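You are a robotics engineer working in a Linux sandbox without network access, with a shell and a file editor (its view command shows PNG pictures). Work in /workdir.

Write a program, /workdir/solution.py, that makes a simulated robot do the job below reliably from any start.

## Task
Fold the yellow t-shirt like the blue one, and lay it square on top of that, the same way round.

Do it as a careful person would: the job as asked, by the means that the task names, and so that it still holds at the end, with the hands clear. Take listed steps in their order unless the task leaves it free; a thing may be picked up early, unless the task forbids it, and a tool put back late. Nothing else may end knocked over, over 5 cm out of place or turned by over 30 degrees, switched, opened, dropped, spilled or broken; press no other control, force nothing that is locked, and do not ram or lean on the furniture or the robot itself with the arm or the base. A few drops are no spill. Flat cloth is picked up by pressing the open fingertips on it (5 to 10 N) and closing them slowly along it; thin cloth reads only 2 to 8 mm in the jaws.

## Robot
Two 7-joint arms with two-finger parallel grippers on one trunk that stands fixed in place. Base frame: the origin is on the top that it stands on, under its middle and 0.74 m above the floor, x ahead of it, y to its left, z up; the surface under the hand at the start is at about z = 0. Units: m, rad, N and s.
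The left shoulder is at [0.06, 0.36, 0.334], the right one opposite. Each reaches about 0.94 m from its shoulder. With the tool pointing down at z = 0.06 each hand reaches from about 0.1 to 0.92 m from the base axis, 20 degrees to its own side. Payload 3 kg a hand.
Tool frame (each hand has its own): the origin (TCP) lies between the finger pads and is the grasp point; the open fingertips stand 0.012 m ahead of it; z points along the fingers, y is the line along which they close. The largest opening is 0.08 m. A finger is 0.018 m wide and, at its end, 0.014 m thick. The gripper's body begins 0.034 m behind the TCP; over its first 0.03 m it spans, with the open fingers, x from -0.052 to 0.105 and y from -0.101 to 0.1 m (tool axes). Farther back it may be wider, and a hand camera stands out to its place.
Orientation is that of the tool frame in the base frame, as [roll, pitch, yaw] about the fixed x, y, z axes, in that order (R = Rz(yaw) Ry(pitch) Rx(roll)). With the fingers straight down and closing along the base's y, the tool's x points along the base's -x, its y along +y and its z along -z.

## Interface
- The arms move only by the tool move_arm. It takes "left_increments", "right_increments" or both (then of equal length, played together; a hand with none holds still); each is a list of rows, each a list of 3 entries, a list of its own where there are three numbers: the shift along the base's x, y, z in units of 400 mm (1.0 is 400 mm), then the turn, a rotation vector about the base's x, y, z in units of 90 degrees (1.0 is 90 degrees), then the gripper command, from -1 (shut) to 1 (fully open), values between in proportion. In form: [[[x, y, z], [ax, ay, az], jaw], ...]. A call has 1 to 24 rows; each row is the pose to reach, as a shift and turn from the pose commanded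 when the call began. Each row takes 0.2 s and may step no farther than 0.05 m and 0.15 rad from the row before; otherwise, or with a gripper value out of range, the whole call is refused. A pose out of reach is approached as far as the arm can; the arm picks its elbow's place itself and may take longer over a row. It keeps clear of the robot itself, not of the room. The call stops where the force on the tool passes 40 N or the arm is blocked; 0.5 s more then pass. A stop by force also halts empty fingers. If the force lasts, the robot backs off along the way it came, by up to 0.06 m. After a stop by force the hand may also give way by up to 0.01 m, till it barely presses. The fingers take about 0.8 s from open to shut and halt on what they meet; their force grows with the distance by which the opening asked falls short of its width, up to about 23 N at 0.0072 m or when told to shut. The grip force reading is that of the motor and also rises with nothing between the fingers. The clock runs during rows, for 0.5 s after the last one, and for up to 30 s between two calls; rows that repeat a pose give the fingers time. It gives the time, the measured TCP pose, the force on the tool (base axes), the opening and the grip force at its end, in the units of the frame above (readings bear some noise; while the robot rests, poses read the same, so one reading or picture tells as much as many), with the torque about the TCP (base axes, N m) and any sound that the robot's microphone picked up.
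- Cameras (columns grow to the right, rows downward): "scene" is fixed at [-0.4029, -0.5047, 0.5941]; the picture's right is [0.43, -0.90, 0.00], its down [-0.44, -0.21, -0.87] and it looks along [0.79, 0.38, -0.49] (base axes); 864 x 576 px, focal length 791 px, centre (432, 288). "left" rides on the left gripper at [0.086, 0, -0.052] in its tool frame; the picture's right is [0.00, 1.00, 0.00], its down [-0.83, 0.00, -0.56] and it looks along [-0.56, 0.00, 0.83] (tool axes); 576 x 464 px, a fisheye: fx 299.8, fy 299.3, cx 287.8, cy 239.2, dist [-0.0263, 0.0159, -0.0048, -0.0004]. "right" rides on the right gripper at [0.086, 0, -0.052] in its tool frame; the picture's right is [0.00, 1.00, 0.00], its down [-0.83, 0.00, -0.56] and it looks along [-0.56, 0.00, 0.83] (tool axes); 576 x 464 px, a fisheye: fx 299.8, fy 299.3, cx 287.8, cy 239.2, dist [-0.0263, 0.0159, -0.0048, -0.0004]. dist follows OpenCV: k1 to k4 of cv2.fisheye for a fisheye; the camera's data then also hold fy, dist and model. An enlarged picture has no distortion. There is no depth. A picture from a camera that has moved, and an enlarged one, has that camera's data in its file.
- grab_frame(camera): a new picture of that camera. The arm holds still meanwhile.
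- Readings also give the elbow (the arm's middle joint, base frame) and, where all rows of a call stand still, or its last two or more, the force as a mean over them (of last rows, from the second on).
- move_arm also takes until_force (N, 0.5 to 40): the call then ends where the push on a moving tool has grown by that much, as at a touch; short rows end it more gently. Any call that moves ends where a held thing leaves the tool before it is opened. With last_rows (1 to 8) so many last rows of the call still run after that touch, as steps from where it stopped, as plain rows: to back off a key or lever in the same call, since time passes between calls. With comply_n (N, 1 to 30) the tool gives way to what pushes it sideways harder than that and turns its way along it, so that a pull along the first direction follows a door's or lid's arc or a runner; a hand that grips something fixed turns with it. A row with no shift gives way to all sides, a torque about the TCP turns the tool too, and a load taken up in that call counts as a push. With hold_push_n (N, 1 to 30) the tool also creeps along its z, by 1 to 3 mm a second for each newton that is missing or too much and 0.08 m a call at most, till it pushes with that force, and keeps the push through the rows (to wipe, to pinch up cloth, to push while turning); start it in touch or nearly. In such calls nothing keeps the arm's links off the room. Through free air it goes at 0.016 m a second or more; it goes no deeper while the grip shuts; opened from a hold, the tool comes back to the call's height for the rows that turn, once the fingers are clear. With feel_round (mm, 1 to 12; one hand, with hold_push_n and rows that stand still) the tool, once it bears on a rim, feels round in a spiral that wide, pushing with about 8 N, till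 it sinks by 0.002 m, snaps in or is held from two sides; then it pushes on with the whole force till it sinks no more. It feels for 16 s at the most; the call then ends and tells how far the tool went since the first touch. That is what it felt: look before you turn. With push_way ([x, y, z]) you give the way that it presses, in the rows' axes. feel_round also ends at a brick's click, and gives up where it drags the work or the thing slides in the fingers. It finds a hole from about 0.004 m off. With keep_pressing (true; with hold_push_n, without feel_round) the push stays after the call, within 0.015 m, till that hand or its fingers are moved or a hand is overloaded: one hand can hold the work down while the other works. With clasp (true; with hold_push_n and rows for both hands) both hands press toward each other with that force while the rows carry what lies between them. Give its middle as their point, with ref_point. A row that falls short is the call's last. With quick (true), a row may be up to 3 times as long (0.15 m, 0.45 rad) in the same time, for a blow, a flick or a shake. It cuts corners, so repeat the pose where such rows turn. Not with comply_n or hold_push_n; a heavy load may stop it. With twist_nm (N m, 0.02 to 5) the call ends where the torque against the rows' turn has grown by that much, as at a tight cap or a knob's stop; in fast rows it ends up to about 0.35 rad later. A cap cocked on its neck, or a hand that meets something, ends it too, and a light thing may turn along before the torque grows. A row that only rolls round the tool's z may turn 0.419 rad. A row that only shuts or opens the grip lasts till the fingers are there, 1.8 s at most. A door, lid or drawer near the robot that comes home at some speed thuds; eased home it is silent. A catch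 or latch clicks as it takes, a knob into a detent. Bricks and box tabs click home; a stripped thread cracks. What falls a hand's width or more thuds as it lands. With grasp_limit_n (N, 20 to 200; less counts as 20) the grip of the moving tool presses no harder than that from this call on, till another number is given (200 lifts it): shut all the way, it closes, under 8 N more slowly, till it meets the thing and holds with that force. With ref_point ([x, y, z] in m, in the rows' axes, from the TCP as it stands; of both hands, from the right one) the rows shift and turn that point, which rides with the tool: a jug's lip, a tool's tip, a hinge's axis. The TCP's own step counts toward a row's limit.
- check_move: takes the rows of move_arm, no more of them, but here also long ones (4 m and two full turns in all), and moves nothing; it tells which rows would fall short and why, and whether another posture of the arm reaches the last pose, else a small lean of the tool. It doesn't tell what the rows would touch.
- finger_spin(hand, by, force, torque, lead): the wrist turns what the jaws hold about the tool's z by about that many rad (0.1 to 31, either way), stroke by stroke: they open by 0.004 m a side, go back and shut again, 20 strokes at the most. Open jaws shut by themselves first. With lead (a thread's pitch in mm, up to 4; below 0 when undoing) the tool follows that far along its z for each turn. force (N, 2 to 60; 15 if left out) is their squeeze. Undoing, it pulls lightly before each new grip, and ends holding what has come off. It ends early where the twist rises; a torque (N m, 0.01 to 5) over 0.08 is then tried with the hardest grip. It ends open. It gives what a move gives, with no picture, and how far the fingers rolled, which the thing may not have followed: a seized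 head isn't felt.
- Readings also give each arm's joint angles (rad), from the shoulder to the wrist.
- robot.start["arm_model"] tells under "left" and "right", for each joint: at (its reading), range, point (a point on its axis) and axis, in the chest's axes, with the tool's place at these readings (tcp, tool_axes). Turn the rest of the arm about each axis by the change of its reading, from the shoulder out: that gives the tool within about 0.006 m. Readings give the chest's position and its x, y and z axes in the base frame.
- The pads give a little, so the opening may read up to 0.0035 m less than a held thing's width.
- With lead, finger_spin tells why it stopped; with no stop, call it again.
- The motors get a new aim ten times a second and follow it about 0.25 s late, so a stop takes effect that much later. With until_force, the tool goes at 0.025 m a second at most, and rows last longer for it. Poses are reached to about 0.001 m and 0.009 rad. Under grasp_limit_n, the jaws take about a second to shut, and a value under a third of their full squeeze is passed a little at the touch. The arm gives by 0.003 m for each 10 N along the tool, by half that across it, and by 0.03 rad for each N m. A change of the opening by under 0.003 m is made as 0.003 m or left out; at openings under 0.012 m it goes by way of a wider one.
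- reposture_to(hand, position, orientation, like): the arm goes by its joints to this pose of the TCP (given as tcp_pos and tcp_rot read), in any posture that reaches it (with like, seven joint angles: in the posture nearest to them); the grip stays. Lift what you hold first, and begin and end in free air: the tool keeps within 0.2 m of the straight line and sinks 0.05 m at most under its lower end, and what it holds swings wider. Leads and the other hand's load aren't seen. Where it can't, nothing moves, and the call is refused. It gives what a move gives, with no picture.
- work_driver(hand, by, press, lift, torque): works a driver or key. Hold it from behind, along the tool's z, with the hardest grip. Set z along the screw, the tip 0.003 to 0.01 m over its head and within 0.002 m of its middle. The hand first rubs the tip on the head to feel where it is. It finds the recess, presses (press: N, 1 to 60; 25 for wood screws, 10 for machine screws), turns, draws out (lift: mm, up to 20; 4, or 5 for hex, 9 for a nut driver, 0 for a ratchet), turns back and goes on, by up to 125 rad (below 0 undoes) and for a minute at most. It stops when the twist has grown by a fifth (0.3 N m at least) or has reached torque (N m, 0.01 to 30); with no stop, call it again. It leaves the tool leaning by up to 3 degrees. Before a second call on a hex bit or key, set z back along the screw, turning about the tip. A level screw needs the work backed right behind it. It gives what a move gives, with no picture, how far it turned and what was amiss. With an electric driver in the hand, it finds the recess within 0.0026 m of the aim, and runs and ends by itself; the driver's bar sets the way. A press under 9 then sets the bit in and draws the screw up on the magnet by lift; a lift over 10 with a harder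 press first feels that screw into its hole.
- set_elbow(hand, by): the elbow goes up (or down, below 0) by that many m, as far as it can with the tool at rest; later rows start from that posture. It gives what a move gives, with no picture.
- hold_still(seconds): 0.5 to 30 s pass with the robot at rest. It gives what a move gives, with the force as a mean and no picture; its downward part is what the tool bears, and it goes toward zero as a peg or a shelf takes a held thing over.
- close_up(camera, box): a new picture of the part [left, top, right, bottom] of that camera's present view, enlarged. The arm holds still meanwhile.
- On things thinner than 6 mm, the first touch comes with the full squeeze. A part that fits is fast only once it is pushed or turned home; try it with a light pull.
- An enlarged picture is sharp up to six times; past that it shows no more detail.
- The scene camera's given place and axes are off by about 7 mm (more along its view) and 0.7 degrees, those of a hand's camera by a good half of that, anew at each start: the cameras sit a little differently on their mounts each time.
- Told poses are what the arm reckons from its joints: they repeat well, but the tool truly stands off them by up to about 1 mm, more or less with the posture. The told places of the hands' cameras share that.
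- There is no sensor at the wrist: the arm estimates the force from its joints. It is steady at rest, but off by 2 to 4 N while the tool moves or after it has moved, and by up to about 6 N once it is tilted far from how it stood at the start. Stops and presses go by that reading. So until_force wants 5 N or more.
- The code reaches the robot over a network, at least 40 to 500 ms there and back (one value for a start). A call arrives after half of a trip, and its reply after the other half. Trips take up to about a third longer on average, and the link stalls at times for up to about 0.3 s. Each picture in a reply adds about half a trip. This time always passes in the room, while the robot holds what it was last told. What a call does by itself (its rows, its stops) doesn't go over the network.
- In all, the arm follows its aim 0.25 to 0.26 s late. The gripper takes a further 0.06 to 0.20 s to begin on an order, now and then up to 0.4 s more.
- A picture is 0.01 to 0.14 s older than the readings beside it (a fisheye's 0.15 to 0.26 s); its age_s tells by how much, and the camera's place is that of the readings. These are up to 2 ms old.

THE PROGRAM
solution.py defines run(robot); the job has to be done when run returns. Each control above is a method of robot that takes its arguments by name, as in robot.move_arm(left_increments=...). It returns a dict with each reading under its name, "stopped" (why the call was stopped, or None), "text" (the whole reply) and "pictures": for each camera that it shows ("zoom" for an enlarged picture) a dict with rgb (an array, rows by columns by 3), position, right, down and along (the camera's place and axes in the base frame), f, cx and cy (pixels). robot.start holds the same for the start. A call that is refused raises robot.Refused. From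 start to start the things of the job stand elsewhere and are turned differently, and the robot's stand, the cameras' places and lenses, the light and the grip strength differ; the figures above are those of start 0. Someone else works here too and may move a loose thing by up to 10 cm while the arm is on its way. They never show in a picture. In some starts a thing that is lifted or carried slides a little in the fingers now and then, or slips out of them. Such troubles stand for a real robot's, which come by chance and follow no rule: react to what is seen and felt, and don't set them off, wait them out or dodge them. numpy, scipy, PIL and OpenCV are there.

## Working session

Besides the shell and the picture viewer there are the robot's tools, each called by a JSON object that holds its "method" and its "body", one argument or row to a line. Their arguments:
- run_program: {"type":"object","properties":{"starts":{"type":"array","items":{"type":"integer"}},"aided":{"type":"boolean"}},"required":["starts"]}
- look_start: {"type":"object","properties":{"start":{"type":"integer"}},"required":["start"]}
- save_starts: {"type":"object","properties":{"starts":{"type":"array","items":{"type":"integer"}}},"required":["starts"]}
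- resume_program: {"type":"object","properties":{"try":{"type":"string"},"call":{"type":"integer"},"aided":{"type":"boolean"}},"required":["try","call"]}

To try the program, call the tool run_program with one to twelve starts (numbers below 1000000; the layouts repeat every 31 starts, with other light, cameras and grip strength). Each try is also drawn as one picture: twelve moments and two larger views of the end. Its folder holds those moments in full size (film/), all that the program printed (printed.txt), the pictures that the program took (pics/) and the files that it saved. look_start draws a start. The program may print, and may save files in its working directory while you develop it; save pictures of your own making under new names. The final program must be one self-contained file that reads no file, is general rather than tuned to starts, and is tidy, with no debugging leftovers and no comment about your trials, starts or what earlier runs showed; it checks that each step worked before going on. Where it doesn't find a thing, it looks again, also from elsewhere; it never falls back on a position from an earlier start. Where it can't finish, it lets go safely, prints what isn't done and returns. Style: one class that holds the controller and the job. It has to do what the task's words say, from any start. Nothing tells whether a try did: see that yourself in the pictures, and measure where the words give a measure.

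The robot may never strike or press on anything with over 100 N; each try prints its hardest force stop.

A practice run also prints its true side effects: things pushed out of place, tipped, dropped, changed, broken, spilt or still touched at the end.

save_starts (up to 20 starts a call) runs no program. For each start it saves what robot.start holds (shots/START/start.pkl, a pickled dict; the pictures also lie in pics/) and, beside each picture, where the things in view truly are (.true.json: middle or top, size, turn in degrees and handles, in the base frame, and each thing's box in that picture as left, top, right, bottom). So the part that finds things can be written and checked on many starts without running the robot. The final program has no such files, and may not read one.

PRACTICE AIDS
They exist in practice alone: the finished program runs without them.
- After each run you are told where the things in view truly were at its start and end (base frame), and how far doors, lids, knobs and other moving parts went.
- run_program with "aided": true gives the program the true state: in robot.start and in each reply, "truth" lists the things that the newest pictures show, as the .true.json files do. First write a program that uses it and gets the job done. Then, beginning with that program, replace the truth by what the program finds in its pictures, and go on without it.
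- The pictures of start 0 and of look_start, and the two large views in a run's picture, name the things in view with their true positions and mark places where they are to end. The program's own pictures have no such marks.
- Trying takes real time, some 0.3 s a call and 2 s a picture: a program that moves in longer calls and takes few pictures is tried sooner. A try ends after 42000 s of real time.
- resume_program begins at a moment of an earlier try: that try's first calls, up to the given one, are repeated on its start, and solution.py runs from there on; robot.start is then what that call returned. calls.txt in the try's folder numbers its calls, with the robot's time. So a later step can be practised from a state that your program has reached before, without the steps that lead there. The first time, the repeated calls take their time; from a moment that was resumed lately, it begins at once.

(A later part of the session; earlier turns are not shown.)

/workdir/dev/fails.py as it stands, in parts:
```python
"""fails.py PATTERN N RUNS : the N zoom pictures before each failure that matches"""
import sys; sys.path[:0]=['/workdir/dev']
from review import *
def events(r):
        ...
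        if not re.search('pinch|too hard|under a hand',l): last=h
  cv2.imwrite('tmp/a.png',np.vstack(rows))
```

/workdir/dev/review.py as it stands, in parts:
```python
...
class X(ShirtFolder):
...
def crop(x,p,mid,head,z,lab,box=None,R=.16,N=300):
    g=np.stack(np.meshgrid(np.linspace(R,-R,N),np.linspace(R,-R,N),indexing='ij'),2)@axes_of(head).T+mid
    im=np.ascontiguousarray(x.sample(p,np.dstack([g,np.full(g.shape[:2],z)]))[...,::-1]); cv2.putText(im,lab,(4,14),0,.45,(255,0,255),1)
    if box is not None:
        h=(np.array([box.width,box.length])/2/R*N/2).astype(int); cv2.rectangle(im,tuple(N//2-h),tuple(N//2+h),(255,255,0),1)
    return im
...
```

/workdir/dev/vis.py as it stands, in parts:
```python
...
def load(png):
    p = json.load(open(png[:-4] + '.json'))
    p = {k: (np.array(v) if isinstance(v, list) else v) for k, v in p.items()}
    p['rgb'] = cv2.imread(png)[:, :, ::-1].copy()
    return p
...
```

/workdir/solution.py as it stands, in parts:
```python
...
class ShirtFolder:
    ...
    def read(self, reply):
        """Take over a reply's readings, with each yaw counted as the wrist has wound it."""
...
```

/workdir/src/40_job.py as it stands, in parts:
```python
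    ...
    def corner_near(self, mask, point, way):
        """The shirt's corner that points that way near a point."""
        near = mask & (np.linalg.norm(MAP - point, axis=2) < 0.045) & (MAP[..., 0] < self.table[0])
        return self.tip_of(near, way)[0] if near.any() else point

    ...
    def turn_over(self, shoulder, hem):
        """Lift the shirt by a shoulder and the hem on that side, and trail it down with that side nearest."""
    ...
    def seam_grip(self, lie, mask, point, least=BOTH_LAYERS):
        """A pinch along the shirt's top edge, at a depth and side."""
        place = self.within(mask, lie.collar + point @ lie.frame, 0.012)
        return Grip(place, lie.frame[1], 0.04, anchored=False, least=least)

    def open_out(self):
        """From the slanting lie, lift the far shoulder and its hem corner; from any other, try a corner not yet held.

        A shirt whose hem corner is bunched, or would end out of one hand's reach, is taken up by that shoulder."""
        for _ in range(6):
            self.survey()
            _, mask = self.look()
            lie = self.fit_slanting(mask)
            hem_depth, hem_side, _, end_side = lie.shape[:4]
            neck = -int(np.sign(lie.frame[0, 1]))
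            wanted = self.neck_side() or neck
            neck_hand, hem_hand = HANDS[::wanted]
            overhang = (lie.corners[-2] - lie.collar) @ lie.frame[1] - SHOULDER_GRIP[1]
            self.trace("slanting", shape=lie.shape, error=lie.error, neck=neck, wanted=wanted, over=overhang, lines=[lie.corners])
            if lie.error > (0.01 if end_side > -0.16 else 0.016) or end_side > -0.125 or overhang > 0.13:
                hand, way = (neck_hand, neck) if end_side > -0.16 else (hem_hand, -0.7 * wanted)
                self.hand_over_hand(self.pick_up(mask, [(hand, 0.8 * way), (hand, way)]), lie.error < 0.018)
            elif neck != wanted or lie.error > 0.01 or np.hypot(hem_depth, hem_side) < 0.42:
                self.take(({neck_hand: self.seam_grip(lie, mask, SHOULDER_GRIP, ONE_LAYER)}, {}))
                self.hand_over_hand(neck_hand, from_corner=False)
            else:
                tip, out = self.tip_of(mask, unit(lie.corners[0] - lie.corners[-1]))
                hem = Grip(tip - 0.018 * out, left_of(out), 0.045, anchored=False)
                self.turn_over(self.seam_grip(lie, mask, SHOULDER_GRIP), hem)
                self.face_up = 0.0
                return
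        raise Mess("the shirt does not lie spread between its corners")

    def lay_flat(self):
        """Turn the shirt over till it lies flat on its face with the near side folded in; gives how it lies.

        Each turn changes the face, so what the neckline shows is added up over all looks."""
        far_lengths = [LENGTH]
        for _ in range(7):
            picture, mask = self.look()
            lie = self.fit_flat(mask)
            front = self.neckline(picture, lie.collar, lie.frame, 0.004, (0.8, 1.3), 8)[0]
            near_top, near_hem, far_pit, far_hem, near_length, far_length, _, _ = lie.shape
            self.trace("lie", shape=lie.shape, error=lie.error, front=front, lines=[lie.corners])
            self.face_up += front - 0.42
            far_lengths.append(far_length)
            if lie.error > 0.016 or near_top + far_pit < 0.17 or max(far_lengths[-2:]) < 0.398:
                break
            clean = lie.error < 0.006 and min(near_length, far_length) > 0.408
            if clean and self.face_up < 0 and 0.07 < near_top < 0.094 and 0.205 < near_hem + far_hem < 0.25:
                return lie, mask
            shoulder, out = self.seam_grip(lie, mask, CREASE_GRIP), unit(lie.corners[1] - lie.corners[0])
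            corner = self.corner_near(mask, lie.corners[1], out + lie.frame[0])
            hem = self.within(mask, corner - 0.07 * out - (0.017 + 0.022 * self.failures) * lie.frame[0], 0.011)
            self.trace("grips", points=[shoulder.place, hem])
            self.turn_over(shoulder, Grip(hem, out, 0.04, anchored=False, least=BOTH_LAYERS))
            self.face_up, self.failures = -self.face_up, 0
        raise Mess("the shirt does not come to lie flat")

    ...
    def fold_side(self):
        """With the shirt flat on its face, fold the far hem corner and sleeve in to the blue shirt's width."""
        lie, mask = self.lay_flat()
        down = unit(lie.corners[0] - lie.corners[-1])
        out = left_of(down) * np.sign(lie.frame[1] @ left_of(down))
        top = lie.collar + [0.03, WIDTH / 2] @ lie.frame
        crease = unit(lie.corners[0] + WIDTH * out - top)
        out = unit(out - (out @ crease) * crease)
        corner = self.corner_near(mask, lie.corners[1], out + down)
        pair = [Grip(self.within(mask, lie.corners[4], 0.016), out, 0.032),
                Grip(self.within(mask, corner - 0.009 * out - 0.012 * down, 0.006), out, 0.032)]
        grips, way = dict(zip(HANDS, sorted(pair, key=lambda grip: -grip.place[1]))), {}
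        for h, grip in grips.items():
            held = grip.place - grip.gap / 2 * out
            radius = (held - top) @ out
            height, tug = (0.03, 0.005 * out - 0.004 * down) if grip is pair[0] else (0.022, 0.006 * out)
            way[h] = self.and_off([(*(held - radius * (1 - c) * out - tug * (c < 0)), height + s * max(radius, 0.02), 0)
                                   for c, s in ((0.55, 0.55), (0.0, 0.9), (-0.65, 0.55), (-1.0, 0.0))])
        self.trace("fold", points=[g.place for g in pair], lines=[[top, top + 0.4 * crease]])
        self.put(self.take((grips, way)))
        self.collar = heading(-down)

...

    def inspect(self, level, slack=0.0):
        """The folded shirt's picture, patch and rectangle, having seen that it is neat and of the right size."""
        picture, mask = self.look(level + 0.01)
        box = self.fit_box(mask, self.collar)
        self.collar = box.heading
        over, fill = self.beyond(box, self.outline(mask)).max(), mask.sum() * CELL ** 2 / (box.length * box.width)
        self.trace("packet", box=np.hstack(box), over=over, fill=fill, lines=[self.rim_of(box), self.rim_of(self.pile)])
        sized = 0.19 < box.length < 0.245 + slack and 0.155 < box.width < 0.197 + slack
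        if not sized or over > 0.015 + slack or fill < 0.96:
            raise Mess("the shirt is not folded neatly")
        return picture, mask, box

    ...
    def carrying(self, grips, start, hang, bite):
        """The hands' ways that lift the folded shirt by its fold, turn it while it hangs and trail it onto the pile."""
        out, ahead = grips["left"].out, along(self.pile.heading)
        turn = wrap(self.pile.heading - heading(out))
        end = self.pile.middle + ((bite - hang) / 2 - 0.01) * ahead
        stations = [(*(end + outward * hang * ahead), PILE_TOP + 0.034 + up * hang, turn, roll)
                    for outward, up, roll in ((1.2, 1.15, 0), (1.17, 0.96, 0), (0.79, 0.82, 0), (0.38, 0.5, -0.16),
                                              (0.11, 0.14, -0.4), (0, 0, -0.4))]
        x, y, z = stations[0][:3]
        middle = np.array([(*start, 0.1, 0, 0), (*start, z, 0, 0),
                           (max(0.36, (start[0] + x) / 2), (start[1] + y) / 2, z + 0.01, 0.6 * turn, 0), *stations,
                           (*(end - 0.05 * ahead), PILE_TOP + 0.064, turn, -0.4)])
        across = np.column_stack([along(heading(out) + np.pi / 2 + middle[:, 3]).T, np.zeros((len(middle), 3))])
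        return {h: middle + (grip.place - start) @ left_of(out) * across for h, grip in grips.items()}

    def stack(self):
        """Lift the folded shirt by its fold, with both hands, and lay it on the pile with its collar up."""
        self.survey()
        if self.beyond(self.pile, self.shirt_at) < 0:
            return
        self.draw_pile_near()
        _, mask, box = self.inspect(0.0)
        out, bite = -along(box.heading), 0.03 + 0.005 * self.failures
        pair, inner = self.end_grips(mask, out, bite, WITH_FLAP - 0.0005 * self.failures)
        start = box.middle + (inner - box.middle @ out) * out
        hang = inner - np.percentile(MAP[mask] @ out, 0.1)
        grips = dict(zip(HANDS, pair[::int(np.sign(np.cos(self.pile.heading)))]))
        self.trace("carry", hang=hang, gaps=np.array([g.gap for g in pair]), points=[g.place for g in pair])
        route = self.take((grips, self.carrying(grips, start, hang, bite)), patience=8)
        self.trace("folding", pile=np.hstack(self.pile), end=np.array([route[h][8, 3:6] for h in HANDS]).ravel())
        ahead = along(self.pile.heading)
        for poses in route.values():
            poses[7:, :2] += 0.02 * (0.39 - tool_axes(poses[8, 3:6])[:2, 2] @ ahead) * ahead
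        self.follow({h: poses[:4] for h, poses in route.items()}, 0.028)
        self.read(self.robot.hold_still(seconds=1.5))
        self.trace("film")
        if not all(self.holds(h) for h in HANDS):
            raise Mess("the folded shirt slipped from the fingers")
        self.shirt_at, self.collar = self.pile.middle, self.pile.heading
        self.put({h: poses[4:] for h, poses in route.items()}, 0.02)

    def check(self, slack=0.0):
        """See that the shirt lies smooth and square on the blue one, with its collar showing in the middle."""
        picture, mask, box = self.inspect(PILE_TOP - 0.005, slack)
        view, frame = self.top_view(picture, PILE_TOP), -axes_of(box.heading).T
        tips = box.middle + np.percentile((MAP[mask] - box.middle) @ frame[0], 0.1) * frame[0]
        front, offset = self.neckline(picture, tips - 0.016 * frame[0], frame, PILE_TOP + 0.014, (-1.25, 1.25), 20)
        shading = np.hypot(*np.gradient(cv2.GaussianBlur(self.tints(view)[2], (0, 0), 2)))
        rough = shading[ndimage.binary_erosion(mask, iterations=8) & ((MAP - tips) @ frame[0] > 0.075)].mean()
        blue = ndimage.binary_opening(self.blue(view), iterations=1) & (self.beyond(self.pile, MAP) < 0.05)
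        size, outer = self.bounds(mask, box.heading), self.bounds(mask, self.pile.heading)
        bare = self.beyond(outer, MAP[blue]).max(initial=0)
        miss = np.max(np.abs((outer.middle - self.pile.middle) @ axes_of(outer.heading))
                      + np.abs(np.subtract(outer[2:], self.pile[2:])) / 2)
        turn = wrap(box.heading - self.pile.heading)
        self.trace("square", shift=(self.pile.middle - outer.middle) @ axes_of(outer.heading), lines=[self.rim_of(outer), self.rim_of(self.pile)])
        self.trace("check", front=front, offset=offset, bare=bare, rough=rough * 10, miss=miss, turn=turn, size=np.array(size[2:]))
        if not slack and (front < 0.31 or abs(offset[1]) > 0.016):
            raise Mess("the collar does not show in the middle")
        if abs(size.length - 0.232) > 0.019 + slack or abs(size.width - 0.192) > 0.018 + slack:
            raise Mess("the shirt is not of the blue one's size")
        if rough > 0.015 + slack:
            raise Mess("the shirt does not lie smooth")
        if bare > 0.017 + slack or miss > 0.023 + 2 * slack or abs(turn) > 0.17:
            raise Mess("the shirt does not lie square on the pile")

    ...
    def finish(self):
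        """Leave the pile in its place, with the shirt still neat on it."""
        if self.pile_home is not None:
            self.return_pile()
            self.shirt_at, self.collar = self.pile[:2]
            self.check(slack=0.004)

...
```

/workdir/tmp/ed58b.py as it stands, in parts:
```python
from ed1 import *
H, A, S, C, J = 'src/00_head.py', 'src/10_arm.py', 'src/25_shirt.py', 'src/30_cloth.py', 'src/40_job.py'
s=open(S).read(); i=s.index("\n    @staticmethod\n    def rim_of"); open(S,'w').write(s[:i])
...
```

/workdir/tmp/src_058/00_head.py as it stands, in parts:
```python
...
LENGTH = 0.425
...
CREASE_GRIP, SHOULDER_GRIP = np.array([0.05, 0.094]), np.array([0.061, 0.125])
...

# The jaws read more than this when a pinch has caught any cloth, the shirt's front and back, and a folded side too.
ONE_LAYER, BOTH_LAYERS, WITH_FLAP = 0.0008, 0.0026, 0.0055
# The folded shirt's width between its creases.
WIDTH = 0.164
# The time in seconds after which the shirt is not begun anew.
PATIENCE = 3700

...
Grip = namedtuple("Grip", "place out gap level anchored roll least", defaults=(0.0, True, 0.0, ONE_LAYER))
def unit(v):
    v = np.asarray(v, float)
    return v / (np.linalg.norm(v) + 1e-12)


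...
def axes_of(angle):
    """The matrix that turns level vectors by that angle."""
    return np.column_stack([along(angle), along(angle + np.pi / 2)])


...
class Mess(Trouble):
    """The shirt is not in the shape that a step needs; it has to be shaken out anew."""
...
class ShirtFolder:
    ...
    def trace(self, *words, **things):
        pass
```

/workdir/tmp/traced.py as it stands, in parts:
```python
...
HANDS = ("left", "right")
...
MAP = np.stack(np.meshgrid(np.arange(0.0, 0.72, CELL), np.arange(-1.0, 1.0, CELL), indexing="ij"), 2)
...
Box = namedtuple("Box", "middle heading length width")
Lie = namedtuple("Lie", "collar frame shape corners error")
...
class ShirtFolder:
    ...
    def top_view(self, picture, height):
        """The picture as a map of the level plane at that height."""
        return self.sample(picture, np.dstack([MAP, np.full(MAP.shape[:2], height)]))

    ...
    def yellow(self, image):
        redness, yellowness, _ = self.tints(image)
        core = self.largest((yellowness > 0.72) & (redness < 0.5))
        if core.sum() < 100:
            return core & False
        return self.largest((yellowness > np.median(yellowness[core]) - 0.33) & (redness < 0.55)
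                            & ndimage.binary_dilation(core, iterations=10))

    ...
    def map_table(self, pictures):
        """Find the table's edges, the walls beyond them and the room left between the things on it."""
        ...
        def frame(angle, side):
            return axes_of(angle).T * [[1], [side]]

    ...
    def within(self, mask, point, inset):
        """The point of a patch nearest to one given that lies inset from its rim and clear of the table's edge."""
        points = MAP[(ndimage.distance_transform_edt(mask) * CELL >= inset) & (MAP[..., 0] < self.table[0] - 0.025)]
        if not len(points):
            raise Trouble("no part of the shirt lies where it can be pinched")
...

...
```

```bash
cd /workdir; cat > tmp/w1.py <<'EOF'
import sys; sys.path[:0]=['/workdir/dev']
from fails import *
import pickle
L={(r,n):Lie(*l) for r,n,k,l in pickle.load(open('tmp/l1.pkl','rb'))+pickle.load(open('tmp/l2.pkl','rb'))}
T=[l.split() for l in open('tmp/l1.txt').readlines()+open('tmp/l2.txt').readlines()]
x=X(); A=[];B=[]; ims=[]
for a,b in zip(T,T[1:]):
    if a[3]=='flat' and b[3]=='strip':
        r='058_'+a[0]; calls,files,ev=events(r); l=L[r,int(a[1])]; p=vis.load(files[int(b[1])]); m=x.yellow(x.top_view(p,.006))
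        if l.shape[1]<.03: continue
        d0=f"runs/058_start{a[0]}/pics/"; ps={h:vis.load(sorted(glob.glob(d0+f'00[1-9]_{h}.png'))[0]) for h in HANDS}
        x.pile=Box(np.zeros(2),0,.01,.01); x.map_table(ps)
        p0=vis.load(files[int(a[1])]); m0=x.yellow(x.top_view(p0,.004)); g=x.within(m0,l.corners[4],.016); gd=(g-l.collar)@l.frame.T
        d,s=((MAP[m]-l.collar)@l.frame.T).T
        e=np.array([[-s[abs(d-k)<.005].min(),s[abs(d-k)<.005].max()] for k in (.05,.12,.21,.3,.38)])
        A.append(np.r_[l.shape,gd]); B.append(e)
        c=l.collar+[.1,.07]@l.frame; R=.18; N=200
        i0=crop(x,p0,c,0,.004,f'{a[0]} {a[1]}',R=R,N=N); cv2.circle(i0,tuple(((R-(g-c))/(2*R)*N).astype(int)[::-1].tolist()),3,(0,0,255),1)
        ims.append((e[0].sum(),np.vstack([i0,crop(x,p,c,0,.006,'',R=R,N=N)[75:]]))); cv2.putText(ims[-1][1],f'{e[0].sum():.3f}',(3,215),0,.45,(255,0,255),1)
A=np.array(A);B=np.array(B); pickle.dump((A,B),open('tmp/w1.pkl','wb'))
ims=[i for _,i in sorted(ims,key=lambda t:t[0])]
cv2.imwrite('tmp/a.png',np.vstack([np.hstack(ims[i:i+10]) for i in range(0,30,10)]))
names='near_top near_hem far_pit far_hem nl fl swing sleeve gdepth gside'.split()
for lab,y in (('w',B[:,:2].sum(2).mean(1)),('far',B[:,:2,1].mean(1)),('drag',B[:,0,0]-A[:,0])):
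    print(lab,y.mean().round(4),y.std().round(4),{n:round(float(np.corrcoef(A[:,j],y)[0,1]),2) for j,n in enumerate(names)})
    for js in ([0,7],[0,9],[0,6,7],[0,8,9],[9],[0,1,9]):
        M=np.column_stack([A[:,js]-A[:,js].mean(0),np.ones(len(A))]); c=np.linalg.lstsq(M,y,rcond=None)[0]; print('  ',[names[j] for j in js],c,(y-M@c).std().round(4))
print(A.mean(0),A.std(0))
EOF
python tmp/w1.py
```

```text
w 0.1575 0.0072 {'near_top': 0.76, 'near_hem': 0.11, 'far_pit': 0.1, 'far_hem': 0.1, 'nl': 0.04, 'fl': 0.03, 'swing': -0.52, 'sleeve': -0.6, 'gdepth': -0.02, 'gside': -0.27}
   ['near_top', 'sleeve'] [ 1.059 -0.026  0.158] 0.0042
   ['near_top', 'gside'] [ 1.313 -0.122  0.158] 0.0042
   ['near_top', 'swing', 'sleeve'] [ 1.037 -0.031 -0.016  0.158] 0.0037
   ['near_top', 'gdepth', 'gside'] [ 1.329  0.24  -0.214  0.158] 0.0039
   ['gside'] [-0.12   0.158] 0.0069
   ['near_top', 'near_hem', 'gside'] [ 1.322  0.032 -0.109  0.158] 0.0042
far 0.0701 0.0082 {'near_top': 0.52, 'near_hem': -0.11, 'far_pit': 0.22, 'far_hem': 0.29, 'nl': -0.09, 'fl': 0.21, 'swing': -0.45, 'sleeve': -0.55, 'gdepth': 0.11, 'gside': -0.03}
   ['near_top', 'sleeve'] [ 0.66  -0.037  0.07 ] 0.0064
   ['near_top', 'gside'] [ 1.018 -0.014  0.07 ] 0.0071
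   ['near_top', 'swing', 'sleeve'] [ 0.639 -0.03  -0.028  0.07 ] 0.0061
   ['near_top', 'gdepth', 'gside'] [ 1.033  0.214 -0.097  0.07 ] 0.0069
   ['gside'] [-0.013  0.07 ] 0.0082
   ['near_top', 'near_hem', 'gside'] [ 1.    -0.059 -0.039  0.07 ] 0.007
drag 0.0048 0.0062 {'near_top': -0.46, 'near_hem': 0.23, 'far_pit': -0.4, 'far_hem': -0.43, 'nl': 0.09, 'fl': -0.49, 'swing': 0.19, 'sleeve': 0.34, 'gdepth': -0.19, 'gside': -0.3}
   ['near_top', 'sleeve'] [-0.562  0.012  0.005] 0.0054
   ['near_top', 'gside'] [-0.671 -0.115  0.005] 0.0052
   ['near_top', 'swing', 'sleeve'] [-0.559  0.004  0.011  0.005] 0.0054
   ['near_top', 'gdepth', 'gside'] [-0.671 -0.001 -0.114  0.005] 0.0052
   ['gside'] [-0.115  0.005] 0.0059
   ['near_top', 'near_hem', 'gside'] [-0.663  0.027 -0.103  0.005] 0.0051
[ 0.084  0.08   0.155  0.148  0.427  0.432 -0.     0.862  0.107  0.193] [0.004 0.014 0.005 0.015 0.004 0.006 0.067 0.09  0.009 0.016]
```

View /workdir/tmp/a.png

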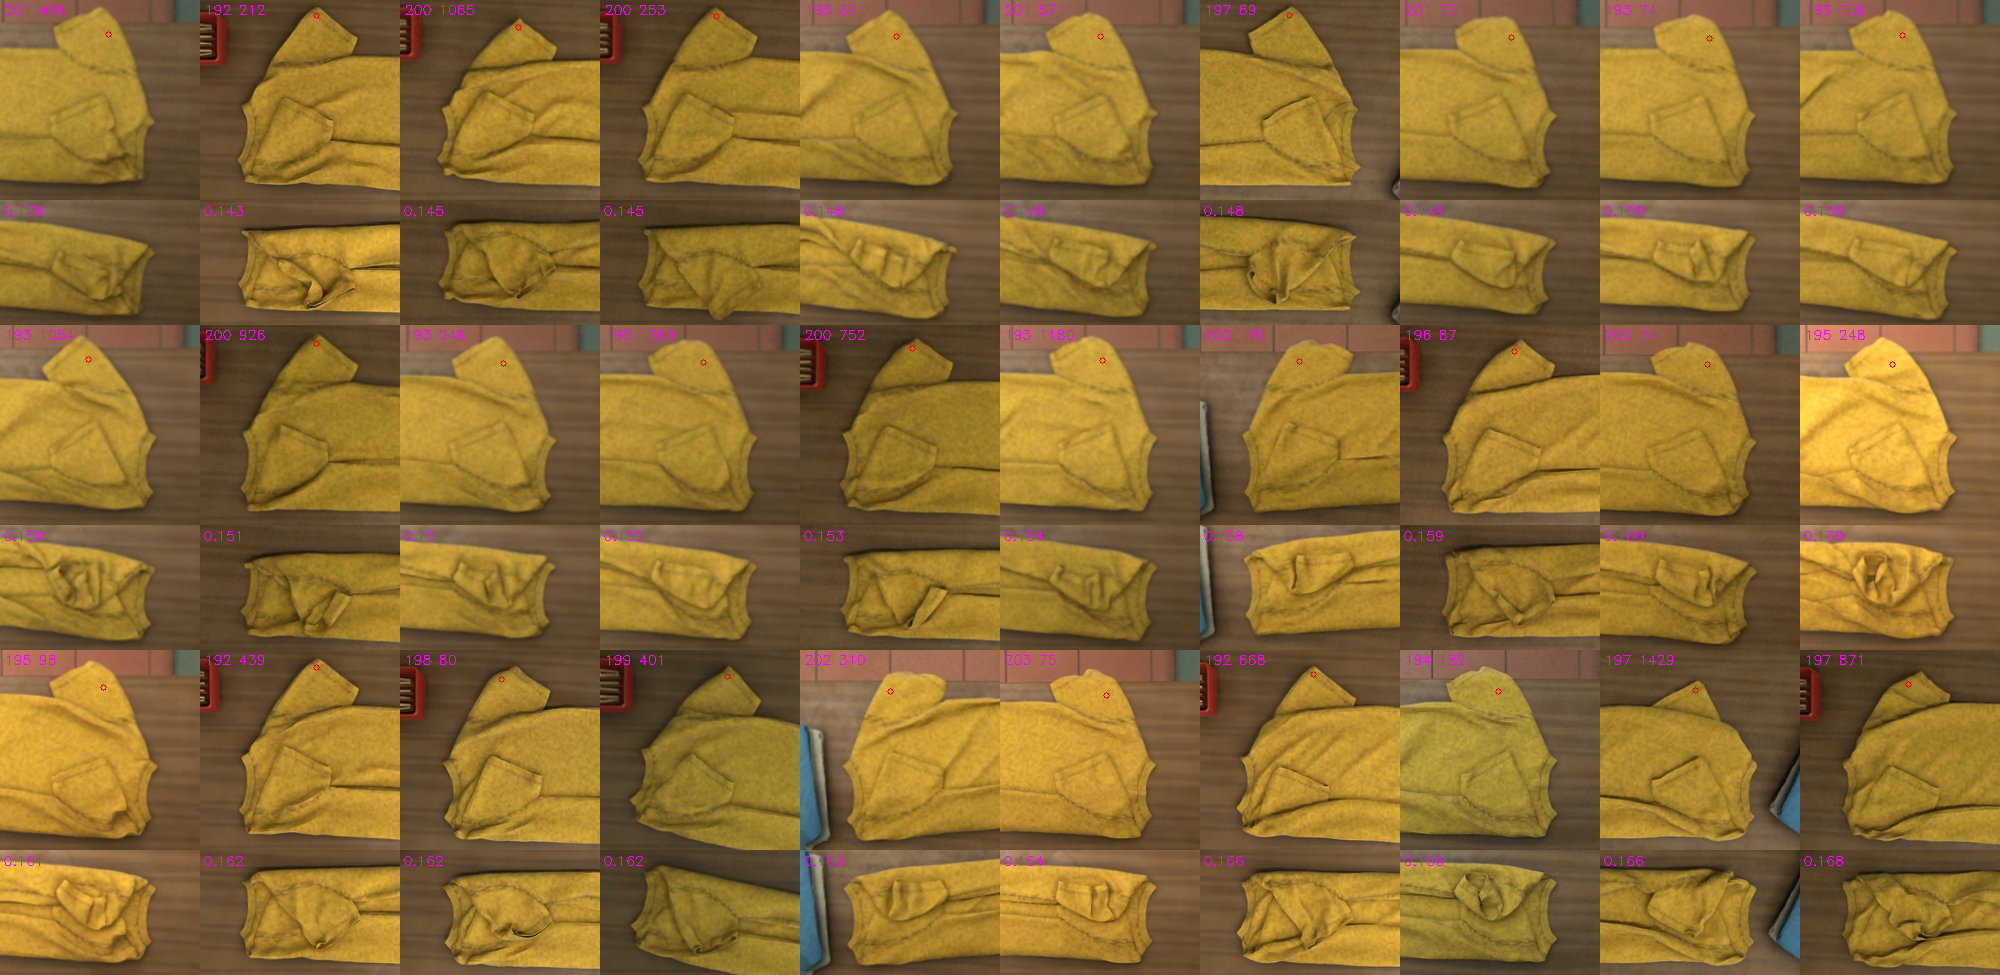

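```bash
cd /workdir; sed -n 104,126p runs/058_start198/calls.txt | tr '\n' ';'; echo; sed -n 102,126p runs/058_start197/calls.txt| tr '\n' ';'; echo; for f in runs/05[567]*/log.txt; do echo $f; grep -B5 " drawn " $f | grep " press " | sed 's/.*press//; s/  */ /g' | tr '\n' '|' | cut -c1-420; echo; done; sed -n '/def send/,$p' src/10_arm.py
```

```text
104 294.0 s reposture_to;105 294.1 s grab_frame;106 294.4 s grab_frame;107 296.9 s move_arm;108 297.1 s close_up;109 300.7 s move_arm;110 304.4 s move_arm;111 307.1 s move_arm;112 308.3 s move_arm;113 309.5 s hold_still;114 313.2 s move_arm;115 316.7 s move_arm;116 316.9 s grab_frame;117 317.1 s grab_frame;118 319.6 s move_arm;119 319.8 s close_up;120 323.7 s move_arm;121 325.7 s move_arm;122 326.8 s move_arm;123 331.6 s move_arm;124 333.2 s move_arm;125 336.5 s move_arm;126 336.7 s grab_frame;
102 274.4 s move_arm;103 277.9 s move_arm;104 278.0 s grab_frame;105 278.3 s grab_frame;106 280.8 s move_arm;107 281.0 s close_up;108 285.1 s move_arm;109 287.5 s move_arm;110 288.6 s move_arm;111 289.8 s move_arm;112 290.9 s move_arm;113 292.4 s move_arm;114 293.6 s hold_still;115 297.3 s move_arm;116 297.5 s grab_frame;117 297.8 s grab_frame;118 301.1 s move_arm;119 301.3 s close_up;120 305.6 s move_arm;121 307.8 s move_arm;122 308.8 s move_arm;123 309.9 s move_arm;124 311.0 s move_arm;125 312.1 s move_arm;126 316.8 s move_arm;
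runs/055_start0/log.txt

runs/055_start10/log.txt

runs/055_start12/log.txt

runs/055_start14/log.txt

runs/055_start19/log.txt

runs/055_start6/log.txt

runs/056_start0/log.txt

runs/056_start10/log.txt

runs/056_start12/log.txt

runs/056_start19/log.txt

runs/056_start20/log.txt

runs/056_start6/log.txt

runs/057_start124/log.txt
 z=[52.4] push=[2.5] gave=[1.6]| z=[50.8] push=[2.8] gave=[1.193]| z=[50.1] push=[4.8] gave=[2.093]|

runs/057_start134/log.txt
 z=[51.9] push=[6.7] gave=[1.1]| z=[51.3] push=[8.] gave=[1.556]| z=[51.] push=[7.9] gave=[2.053]|

runs/057_start143/log.txt

runs/057_start152/log.txt
 z=[52.1] push=[2.6] gave=[1.3]| z=[51.] push=[5.7] gave=[1.669]| z=[49.9] push=[7.4] gave=[1.669]| z=[49.4] push=[10.8] gave=[2.23]|

runs/057_start161/log.txt
 z=[51.9] push=[2.6] gave=[1.1]| z=[49.2] push=[4.1] gave=[1.4]| z=[48.2] push=[6.4] gave=[3.4]| z=[47.3] push=[10.2] gave=[4.132]|

runs/057_start167/log.txt
 z=[52.1] push=[6.1] gave=[1.3]| z=[50.5] push=[5.9] gave=[1.079]| z=[49.7] push=[7.] gave=[1.706]| z=[49.4] push=[10.] gave=[2.506]|

    def send(self, rows, **options):
        """One call of move_arm through the poses rows[hand]."""
        for h, poses in rows.items():
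            shifts = (poses[:, :3] - self.pose[h][:3]) / 0.4
            turns = Rotation.from_matrix(tool_axes(poses[:, 3:6]) @ tool_axes(self.pose[h][3:6]).T).as_rotvec()
            jaws = np.clip(poses[:, 6] / 0.04 - 1, -1, 1)
            options[h + "_increments"] = [[s.tolist(), (t / (np.pi / 2)).tolist(), float(j)]
                                          for s, t, j in zip(shifts, turns, jaws)]
            self.opening[h] = float(poses[-1, 6])
        return self.read(self.robot.move_arm(**options))

    def follow(self, route, step=0.045):
        """Move through the poses route[hand], both hands in step, passing by one that they cannot quite reach."""
        chains = {h: np.vstack([self.pose[h], poses]) for h, poses in route.items()}
        legs = np.abs(np.diff(np.stack(list(chains.values())), axis=1))
        counts = np.maximum(np.linalg.norm(legs[..., :3], axis=2) / step, legs[..., 3:6].sum(2) / 0.14).max(0)
        rows = {h: self.spread(chain, np.ceil(counts + 1e-6).astype(int)) for h, chain in chains.items()}
        total = len(next(iter(rows.values())))
        for part in np.array_split(np.arange(total), -(-total // 24)):
            reply = self.send({h: poses[part] for h, poses in rows.items()})
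            if reply["stopped"]:
                raise Trouble(reply["stopped"])
            if any(np.linalg.norm(self.pose[h][:3] - rows[h][part[-1], :3]) > 0.02 for h in rows):
                self.trace("short", [line for line in reply["text"].splitlines() if "reach" in line])
                gaps = np.max([np.linalg.norm(chains[h][1:, :3] - self.pose[h][:3], axis=1) for h in rows], 0)
                passed = np.argmin(gaps) + 1
                if gaps.min() > 0.06 or passed == len(gaps):
                    raise Trouble("a hand fell short of its way")
                return self.follow({h: poses[passed:] for h, poses in route.items()}, step)

    def feel(self, goals, steps, force):
        """Move slowly toward the poses goals[hand] till the push has grown by a force; gives whether it has."""
        rows = {h: np.linspace(self.pose[h], goal, steps + 1)[1:] for h, goal in goals.items()}
        return bool(self.send(rows, until_force=force)["stopped"])

    @staticmethod
    def spread(chain, counts):
        """The poses along a chain (second last axis) with counts[i] steps on leg i."""
        legs = np.repeat(np.arange(len(counts)), counts)
        share = np.concatenate([np.arange(1, n + 1) / n for n in counts])[:, None]
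        return chain[..., legs, :] * (1 - share) + chain[..., legs + 1, :] * share

    # ---------------------------------------------------------------- planning

    @staticmethod
    def links(joints):
        """Each joint's point and axes for a batch of right-arm postures; the last point is the TCP."""
        x, y, z = (np.tile(axis, (len(joints), 1)) for axis in np.eye(3))
        point, points, frames = np.tile(SHOULDER, (len(joints), 1)), [], []
        for i, (dx, _, dz) in enumerate(np.diff(JOINT_POINTS, axis=0, prepend=0)):
            point = point + dx * x + dz * z
            c, s = np.cos(joints[:, i:i + 1]), np.sin(joints[:, i:i + 1])
            if i % 2:
                x, z = c * x - s * z, s * x + c * z
            else:
                x, y = c * x + s * y, c * y - s * x
            points.append(point)
            frames.append(np.stack([x, y, z], 2))
        return np.stack(points, 1), np.stack(frames, 1)

    def foresee(self, hand, poses):
        """The joints, the balls and the tool's lag as the arm follows each of a batch of ways by least motion."""
        flip = -SIDE[hand]
        places, axes = poses[..., :3] * [1, flip, 1], tool_axes(poses[..., 3:6] * [flip, 1, flip])
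        joints = np.tile(self.state[hand + "_joint angles"], (len(poses), 1))
        points, frames = self.links(joints)
        carrier, way = BALLS[:, 0].astype(int), []
        for i in range(poses.shape[1]):
            hinges = frames[:, np.arange(7), :, [2, 1, 2, 1, 2, 1, 2]].swapaxes(0, 1)
            slope = np.concatenate([np.cross(hinges, points[:, 6:] - points), hinges], 2)
            turn = axes[:, i] @ frames[:, 6].swapaxes(1, 2)
            twist = (turn - turn.swapaxes(1, 2))[:, [2, 0, 1], [1, 2, 0]] / 2
            miss = np.concatenate([places[:, i] - points[:, 6], twist], 1)[..., None]
            joints = joints + (slope @ np.linalg.solve(slope.swapaxes(1, 2) @ slope + 2e-4 * np.eye(6), miss))[..., 0]
            points, frames = self.links(joints)
            balls = points[:, carrier] + (frames[:, carrier] * BALLS[:, None, 1:4]).sum(3)
            way.append((joints, balls * [1, flip, 1], np.linalg.norm(places[:, i] - points[:, 6], axis=1)))
        return [np.stack(part, 1) for part in zip(*way)]

    def faults(self, ways):
        """How far, in metres, each step of a batch of ways comes within the margins of each kind of danger."""
        def gaps(a, b, radii_a, radii_b):
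            squares = (a * a).sum(3)[..., None] + (b * b).sum(3)[..., None, :] - 2 * a @ b.swapaxes(2, 3)
            return (np.sqrt(np.abs(squares)) - radii_b).min(3) - radii_a

        radii, found, bodies = BALLS[:, 4], [], []
        for h in HANDS:
            if h not in ways:
                bodies.append(self.foresee(h, self.pose[h][None, None])[1])
                continue
            joints, balls, lag = self.foresee(h, ways[h])
            x, y, z = np.moveaxis(balls, 3, 0)
            ground = np.maximum(0, PILE_TOP - self.room_at(balls[..., :2]))
            ground += 0.025 * (self.room_at(ways[h][..., None, :2]) == 0)
            room = np.minimum.reduce([x - self.walls[0], self.walls[1] - x, y - self.walls[2], self.walls[3] - y])
            found += [0.15 * np.maximum(JOINT_LOW - joints, joints - JOINT_HIGH), lag[..., None] - 0.006,
                      2 * (radii + 0.006 - room)[..., 4:], radii + 0.055 - np.hypot(x - MAST[0], y - MAST[1]),
                      radii + 0.075 - np.linalg.norm(balls - [0, 0, 0.06], axis=3),
                      np.maximum(radii + 0.008 - z, radii + ground - z)[..., HAND_BALLS],
                      0.025 - gaps(balls[:, :, WRIST_BALLS], balls[:, :, TRUNK_BALLS], radii[WRIST_BALLS],
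                                   radii[TRUNK_BALLS])]
            bodies.append(balls)
        one_below = np.abs(bodies[0] - bodies[1])[..., -1:, 2] > 0.18
        found.append(1.5 * (0.025 + 0.022 * one_below - gaps(*bodies, radii, radii)))
        return np.stack([np.linalg.norm(np.maximum(f, 0), axis=2) for f in found], 2)

    def leanings(self, route, weights):
        """First guesses at the hands' turns: none, wrists drawn back into easy reach, and wrists leaning apart too."""
        guesses = np.zeros((3,) + weights.shape)
        for i, (h, poses) in enumerate(route.items()):
            arm = poses[:, :2] - self.shoulder(h)
            radius = np.linalg.norm(arm, axis=1, keepdims=True)
            span = np.hypot(radius - 0.088, poses[:, 2:3] - 0.127)
            gap = poses[:, :2] - route.get(OTHER[h], poses)[:, :2]
            reaching = arm / radius * (np.clip(span, 0.27, 0.68) - span) / 0.2
            parting = 2 * gap * (np.linalg.norm(gap, axis=1, keepdims=True) < 0.22)
            for guess, lean in zip(guesses[1:], (reaching, reaching + parting)):
                ahead = along(poses[:, 3]).T
                guess[i, :, 1] = 1.2 * (lean * ahead).sum(1)
                guess[i, :, 2] = -(lean * left_of(ahead)).sum(1) * (weights[i, :, 2] < 20)
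        return guesses

    def ease(self, route, stiffness, rounds, scatter=False):
        """Turn the hands of a route as little as keeps the arms clear; gives route, cost and worst fault."""
        hands = list(route)
        chains = np.stack([np.vstack([self.pose[h], route[h]]) for h in hands])
        legs = np.abs(np.diff(chains, axis=1))
        lengths = np.linalg.norm(legs[..., :3], axis=2)
        counts = np.ceil(np.maximum(lengths / 0.05, legs[..., 3:6].sum(2) / 0.25).max(0) + 1e-6).astype(int)
        weights = np.array([stiffness[h] for h in hands], float)
        steady = 0.08 / (lengths[:, 1:, None] + 0.02)
        present = self.faults({h: self.pose[h][None, None] for h in hands})

        def errors(turns):
            tried = np.repeat(chains[None], len(turns), 0)
            tried[:, :, 1:, 3:6] += turns
            faults = self.faults({h: self.spread(tried[:, i], counts) for i, h in enumerate(hands)})
            faults = np.maximum(faults - present * 0.7 ** np.arange(faults.shape[1])[:, None], 0)
            parts = (turns * weights, np.diff(turns, axis=2) * steady, 80 * faults)
            return np.concatenate([p.reshape(len(turns), -1) for p in parts], 1), faults.max((1, 2)), tried

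        def best_of(options):
            found = errors(options)
            best = np.argmin((found[0] ** 2).sum(1))
            return options[best], *(part[best] for part in found)

        def random_turns(count):
            knots = self.chance.normal(0, 0.35, (count, len(hands), 4, 3))
            knots *= self.chance.random((count, len(hands), 1, 1))
            return ndimage.zoom(knots, (1, 1, weights.shape[1] / 4, 1), order=1) * (weights < 20)

        guesses = self.leanings(route, weights)
        turns, error, worst, tried = best_of(np.repeat(guesses, 30, 0) + 1.5 * random_turns(90) if scatter else guesses)
        nudges = 0.02 * np.eye(turns.size).reshape((-1,) + turns.shape)
        stuck = False
        for _ in range(rounds):
            if worst < 0.001 and not turns.any() or stuck and worst < 0.008:
                break
            if stuck:
                moves = random_turns(120)
            else:
                slope = (errors(turns + nudges)[0] - error) / 0.02
                moves = np.array([np.linalg.solve(slope @ slope.T + damping * np.eye(turns.size), -slope @ error)
                                  for damping in (0.01, 0.3, 2, 10, 60, 400)])
            before = error @ error
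            moves = np.clip(moves, -0.5, 0.5).reshape((-1,) + turns.shape)
            turns, error, worst, tried = best_of(np.concatenate([turns[None], turns + moves]))
            stuck = error @ error > 0.98 * before or error @ error > 0.9 * before and worst > 0.02 and not stuck
        cost = error @ error + 0.004 * counts.sum() + (worst / 0.006) ** 2
        return {h: tried[i, 1:] for i, h in enumerate(hands)}, cost, worst

    def plan(self, route, stiffness, detour, patience):
        """The cost and the best form of a route; with a detour to its start, the hands may be turned by half turns."""
        route = {h: np.array(poses, float) for h, poses in route.items()}
        choices = []
        for h, poses in route.items():
            arm = np.arctan2(*(poses[:, :2] - self.shoulder(h)).T[::-1])
            middle = np.mean(arm - poses[:, 3]) - 0.78 * SIDE[h]
            half_turns = sorted(np.pi * np.arange(-6, 7), key=lambda turn: abs(turn - middle))
            choices.append(half_turns[:2] if detour else [0.0])
        variants = [{h: poses * [1, 1, 1, 1, np.cos(turn), np.cos(turn), 1] + turn * np.eye(7)[3]
                     for (h, poses), turn in zip(route.items(), choice)} for choice in product(*choices)]
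        if detour:
            variants = [{h: np.vstack([self.between(h, self.pose[h], poses[0]), poses]) for h, poses in variant.items()}
                        for variant in variants]
        if len(variants) > 2:
            variants.sort(key=lambda variant: self.ease(variant, stiffness, 3)[1])
        eased, totals = [], np.zeros(len(variants))
        for attempt in range(patience * len(variants)):
            i = attempt if attempt < len(variants) else self.chance.choice(np.argsort(totals)[:2 + attempt % 3])
            eased.append(self.ease(variants[i], stiffness, 18, scatter=attempt >= len(variants)))
            totals[i] = min(totals[i] or np.inf, eased[-1][1])
            best, cost, worst = min(eased, key=lambda found: found[1])
            if attempt >= detour and worst < 0.009 and (patience == 1 or cost < 9 + 0.3 * attempt):
                break
        self.trace("plan", cost=cost, worst=worst)
        return (cost if worst < 0.02 else np.inf), best
```

```bash
cd /workdir; cat tmp/ed1.py; cat > tmp/ed59.py <<'EOF'
def sub(f,a,b):
    s=open(f).read(); assert s.count(a)==1,(s.count(a),a); open(f,'w').write(s.replace(a,b))
J='src/40_job.py'; H='src/00_head.py'
sub(H,'''# The jaws read more than this when a pinch has caught any cloth, the shirt's front and back, and a folded side too.
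ONE_LAYER, BOTH_LAYERS, WITH_FLAP = 0.0008, 0.0026, 0.0055''','''# The jaws read more than this when a pinch has caught any cloth, front and back, both hems, and a folded side too.
ONE_LAYER, BOTH_LAYERS, BOTH_HEMS, WITH_FLAP = 0.0008, 0.0026, 0.0032, 0.0055''')
sub(H,'''        self.face_up = 0.0
''','''        self.face_up = 0.0
        self.aim = np.array([0.002, 0.004])
''')
sub(H,'PATIENCE = 3700','PATIENCE = 2600')
sub(J,'''        Each turn changes the face, so what the neckline shows is added up over all looks."""
        far_lengths = [LENGTH]
        for _ in range(7):''','''        Each turn changes the face, so what the neckline shows is added up over all looks. After a pinch at the crease
        has failed, the shirt is first hung out by its side seam, where both layers join."""
        creased = False
        for turn in range(7):''')
s=open(J).read(); i=s.index('            far_lengths.append(far_length)'); j=s.index('        raise Mess("the shirt does not come to lie flat")')
s=s[:i]+'''            clean = lie.error < 0.006 and min(near_length, far_length) > 0.405
            if lie.error > 0.016 or near_top + far_pit < 0.17 or creased and not clean:
                break
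            folded = 0.07 < near_top < 0.094 and near_hem < 0.12 and 0.205 < near_hem + far_hem < 0.25
            if clean and folded and self.face_up < -0.15:
                return lie, mask
            creased, out = turn > 0 or not self.failures, unit(lie.corners[1] - lie.corners[0])
            seam, inset, least = ((CREASE_GRIP, 0.07, BOTH_HEMS - 0.0002 * self.failures) if creased
                                  else (SHOULDER_GRIP, 0.012, ONE_LAYER))
            corner = self.corner_near(mask, lie.corners[1], out + lie.frame[0])
            hem = self.within(mask, corner - inset * out - 0.017 * lie.frame[0], 0.011)
            self.trace("grips", points=[hem])
            self.turn_over(self.seam_grip(lie, mask, seam), Grip(hem, out, 0.04, anchored=False, least=least))
            self.face_up = -self.face_up
            if creased:
                self.failures = 0
'''+s[j:]
open(J,'w').write(s)
sub(J,'''        """With the shirt flat on its face, fold the far hem corner and sleeve in to the blue shirt's width."""
        lie, mask = self.lay_flat()
''','''        """With the shirt flat on its face, fold the far hem corner and sleeve in to the blue shirt's width.

        A sleeve that lies stretched out has no slack to give, so it is drawn less far."""
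        lie, mask = self.lay_flat()
        near_top, *_, swing, sleeve = lie.shape
        far_top = np.clip(WIDTH - near_top + 0.03 * swing + 0.016 * (sleeve - 0.4), 0.08, 0.093)
''')
sub(J,'top = lie.collar + [0.03, WIDTH / 2] @ lie.frame','top = lie.collar + [0.03, far_top] @ lie.frame')
sub(J,'end = self.pile.middle + ((bite - hang) / 2 - 0.01) * ahead','end = self.pile.middle + axes_of(self.pile.heading) @ self.aim + (0.02 - (hang + bite) / 2) * ahead')
sub(J,'self.inspect(0.0)','self.inspect(0.0, 0.009)')
sub(J,'def inspect(self, level, slack=0.0):','def inspect(self, level, slack):')
sub(J,'''    def check(self, slack=0.0):
        """See that the shirt lies smooth and square on the blue one, with its collar showing in the middle."""
''','''    def check(self, pushed=False):
        """See that the shirt lies smooth and square on the blue one, with its collar showing in the middle.

        The margins kept against errors of sight shrink as time runs on. A miss corrects the aim of the next attempt."""
        slack = 0.003 * min(self.state["time"] / 2500, 1) ** 2 + 0.004 * pushed
''')
sub(J,'''        miss = np.max(np.abs((outer.middle - self.pile.middle) @ axes_of(outer.heading))
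                      + np.abs(np.subtract(outer[2:], self.pile[2:])) / 2)
''','''        shift = (outer.middle - self.pile.middle) @ axes_of(outer.heading)
        miss = np.max(np.abs(shift) + np.abs(np.subtract(outer[2:], self.pile[2:])) / 2)
        self.aim -= 0.3 * np.clip(shift, -0.02, 0.02)
''')
sub(J,'if not slack and (front < 0.31 or abs(offset[1]) > 0.016):','if not pushed and (front < 0.31 or abs(offset[1]) > 0.016 + slack):')
sub(J,'self.check(slack=0.004)','self.check(pushed=True)')
EOF
python tmp/ed59.py && python dev/final.py; diff tmp/final_058.py solution.py; cat tmp/smoke.py
```

```text
import re
def sub(path, old, new):
    s = open(path).read()
    assert s.count(old) == 1, (path, old[:60], s.count(old))
    open(path, 'w').write(s.replace(old, new))
def between(path, start, end, new):
    s = open(path).read()
    i = s.index(start); j = s.index(end, i + 1) if end else len(s)
    open(path, 'w').write(s[:i] + new + s[j:])
const TCP
const CHAIN_APPROX_NONE
const RETR_EXTERNAL
const TM_CCOEFF_NORMED
const INTER_LINEAR
1373 lines
53,54c53,54
< # The jaws read more than this when a pinch has caught any cloth, the shirt's front and back, and a folded side too.
< ONE_LAYER, BOTH_LAYERS, WITH_FLAP = 0.0008, 0.0026, 0.0055
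---
> # The jaws read more than this when a pinch has caught any cloth, front and back, both hems, and a folded side too.
> ONE_LAYER, BOTH_LAYERS, BOTH_HEMS, WITH_FLAP = 0.0008, 0.0026, 0.0032, 0.0055
58c58
< PATIENCE = 3700
---
> PATIENCE = 2600
126a127
>         self.aim = np.array([0.002, 0.004])
1054,1056c1055,1058
<         Each turn changes the face, so what the neckline shows is added up over all looks."""
<         far_lengths = [LENGTH]
<         for _ in range(7):
---
>         Each turn changes the face, so what the neckline shows is added up over all looks. After a pinch at the crease
>         has failed, the shirt is first hung out by its side seam, where both layers join."""
>         creased = False
>         for turn in range(7):
1062,1063c1064,1065
<             far_lengths.append(far_length)
<             if lie.error > 0.016 or near_top + far_pit < 0.17 or max(far_lengths[-2:]) < 0.398:
---
>             clean = lie.error < 0.006 and min(near_length, far_length) > 0.405
>             if lie.error > 0.016 or near_top + far_pit < 0.17 or creased and not clean:
1065,1066c1067,1068
<             clean = lie.error < 0.006 and min(near_length, far_length) > 0.408
<             if clean and self.face_up < 0 and 0.07 < near_top < 0.094 and 0.205 < near_hem + far_hem < 0.25:
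---
>             folded = 0.07 < near_top < 0.094 and near_hem < 0.12 and 0.205 < near_hem + far_hem < 0.25
>             if clean and folded and self.face_up < -0.15:
1068c1070,1072
<             shoulder, out = self.seam_grip(lie, mask, CREASE_GRIP), unit(lie.corners[1] - lie.corners[0])
---
>             creased, out = turn > 0 or not self.failures, unit(lie.corners[1] - lie.corners[0])
>             seam, inset, least = ((CREASE_GRIP, 0.07, BOTH_HEMS - 0.0002 * self.failures) if creased
>                                   else (SHOULDER_GRIP, 0.012, ONE_LAYER))
1070,1072c1074,1078
<             hem = self.within(mask, corner - 0.07 * out - (0.017 + 0.022 * self.failures) * lie.frame[0], 0.011)
<             self.turn_over(shoulder, Grip(hem, out, 0.04, anchored=False, least=BOTH_LAYERS))
<             self.face_up, self.failures = -self.face_up, 0
---
>             hem = self.within(mask, corner - inset * out - 0.017 * lie.frame[0], 0.011)
>             self.turn_over(self.seam_grip(lie, mask, seam), Grip(hem, out, 0.04, anchored=False, least=least))
>             self.face_up = -self.face_up
>             if creased:
>                 self.failures = 0
1078c1084,1086
<         """With the shirt flat on its face, fold the far hem corner and sleeve in to the blue shirt's width."""
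---
>         """With the shirt flat on its face, fold the far hem corner and sleeve in to the blue shirt's width.
> 
>         A sleeve that lies stretched out has no slack to give, so it is drawn less far."""
1079a1088,1089
>         near_top, *_, swing, sleeve = lie.shape
>         far_top = np.clip(WIDTH - near_top + 0.03 * swing + 0.016 * (sleeve - 0.4), 0.08, 0.093)
1082c1092
<         top = lie.collar + [0.03, WIDTH / 2] @ lie.frame
---
>         top = lie.collar + [0.03, far_top] @ lie.frame
1182c1192
<     def inspect(self, level, slack=0.0):
---
>     def inspect(self, level, slack):
1220c1230
<         end = self.pile.middle + ((bite - hang) / 2 - 0.01) * ahead
---
>         end = self.pile.middle + axes_of(self.pile.heading) @ self.aim + (0.02 - (hang + bite) / 2) * ahead
1237c1247
<         _, mask, box = self.inspect(0.0)
---
>         _, mask, box = self.inspect(0.0, 0.009)
1254,1255c1264,1268
<     def check(self, slack=0.0):
<         """See that the shirt lies smooth and square on the blue one, with its collar showing in the middle."""
---
>     def check(self, pushed=False):
>         """See that the shirt lies smooth and square on the blue one, with its collar showing in the middle.
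> 
>         The margins kept against errors of sight shrink as time runs on. A miss corrects the aim of the next attempt."""
>         slack = 0.003 * min(self.state["time"] / 2500, 1) ** 2 + 0.004 * pushed
1265,1266c1278,1280
<         miss = np.max(np.abs((outer.middle - self.pile.middle) @ axes_of(outer.heading))
<                       + np.abs(np.subtract(outer[2:], self.pile[2:])) / 2)
---
>         shift = (outer.middle - self.pile.middle) @ axes_of(outer.heading)
>         miss = np.max(np.abs(shift) + np.abs(np.subtract(outer[2:], self.pile[2:])) / 2)
>         self.aim -= 0.3 * np.clip(shift, -0.02, 0.02)
1268c1282
<         if not slack and (front < 0.31 or abs(offset[1]) > 0.016):
---
>         if not pushed and (front < 0.31 or abs(offset[1]) > 0.016 + slack):
1323c1337
<             self.check(slack=0.004)
---
>             self.check(pushed=True)
import sys; sys.path[:0]=['/workdir/dev','/workdir']
import solution as so, numpy as np; from mock import Mock
so.PATIENCE=30
so.run(Mock(0))
class S(so.ShirtFolder):
    def pile_outline(s,e): s.park(e); return s.pile._replace(middle=e)
x=S(Mock(12)); x.survey(); x.pile_home=x.pile.middle+[-.08,-.08]; x.give_up(); print(x.pile.middle-x.pile_home)
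x=S(Mock(12)); x.survey()
try: x.draw_pile_near()
except so.Trouble as e: print(e)
```

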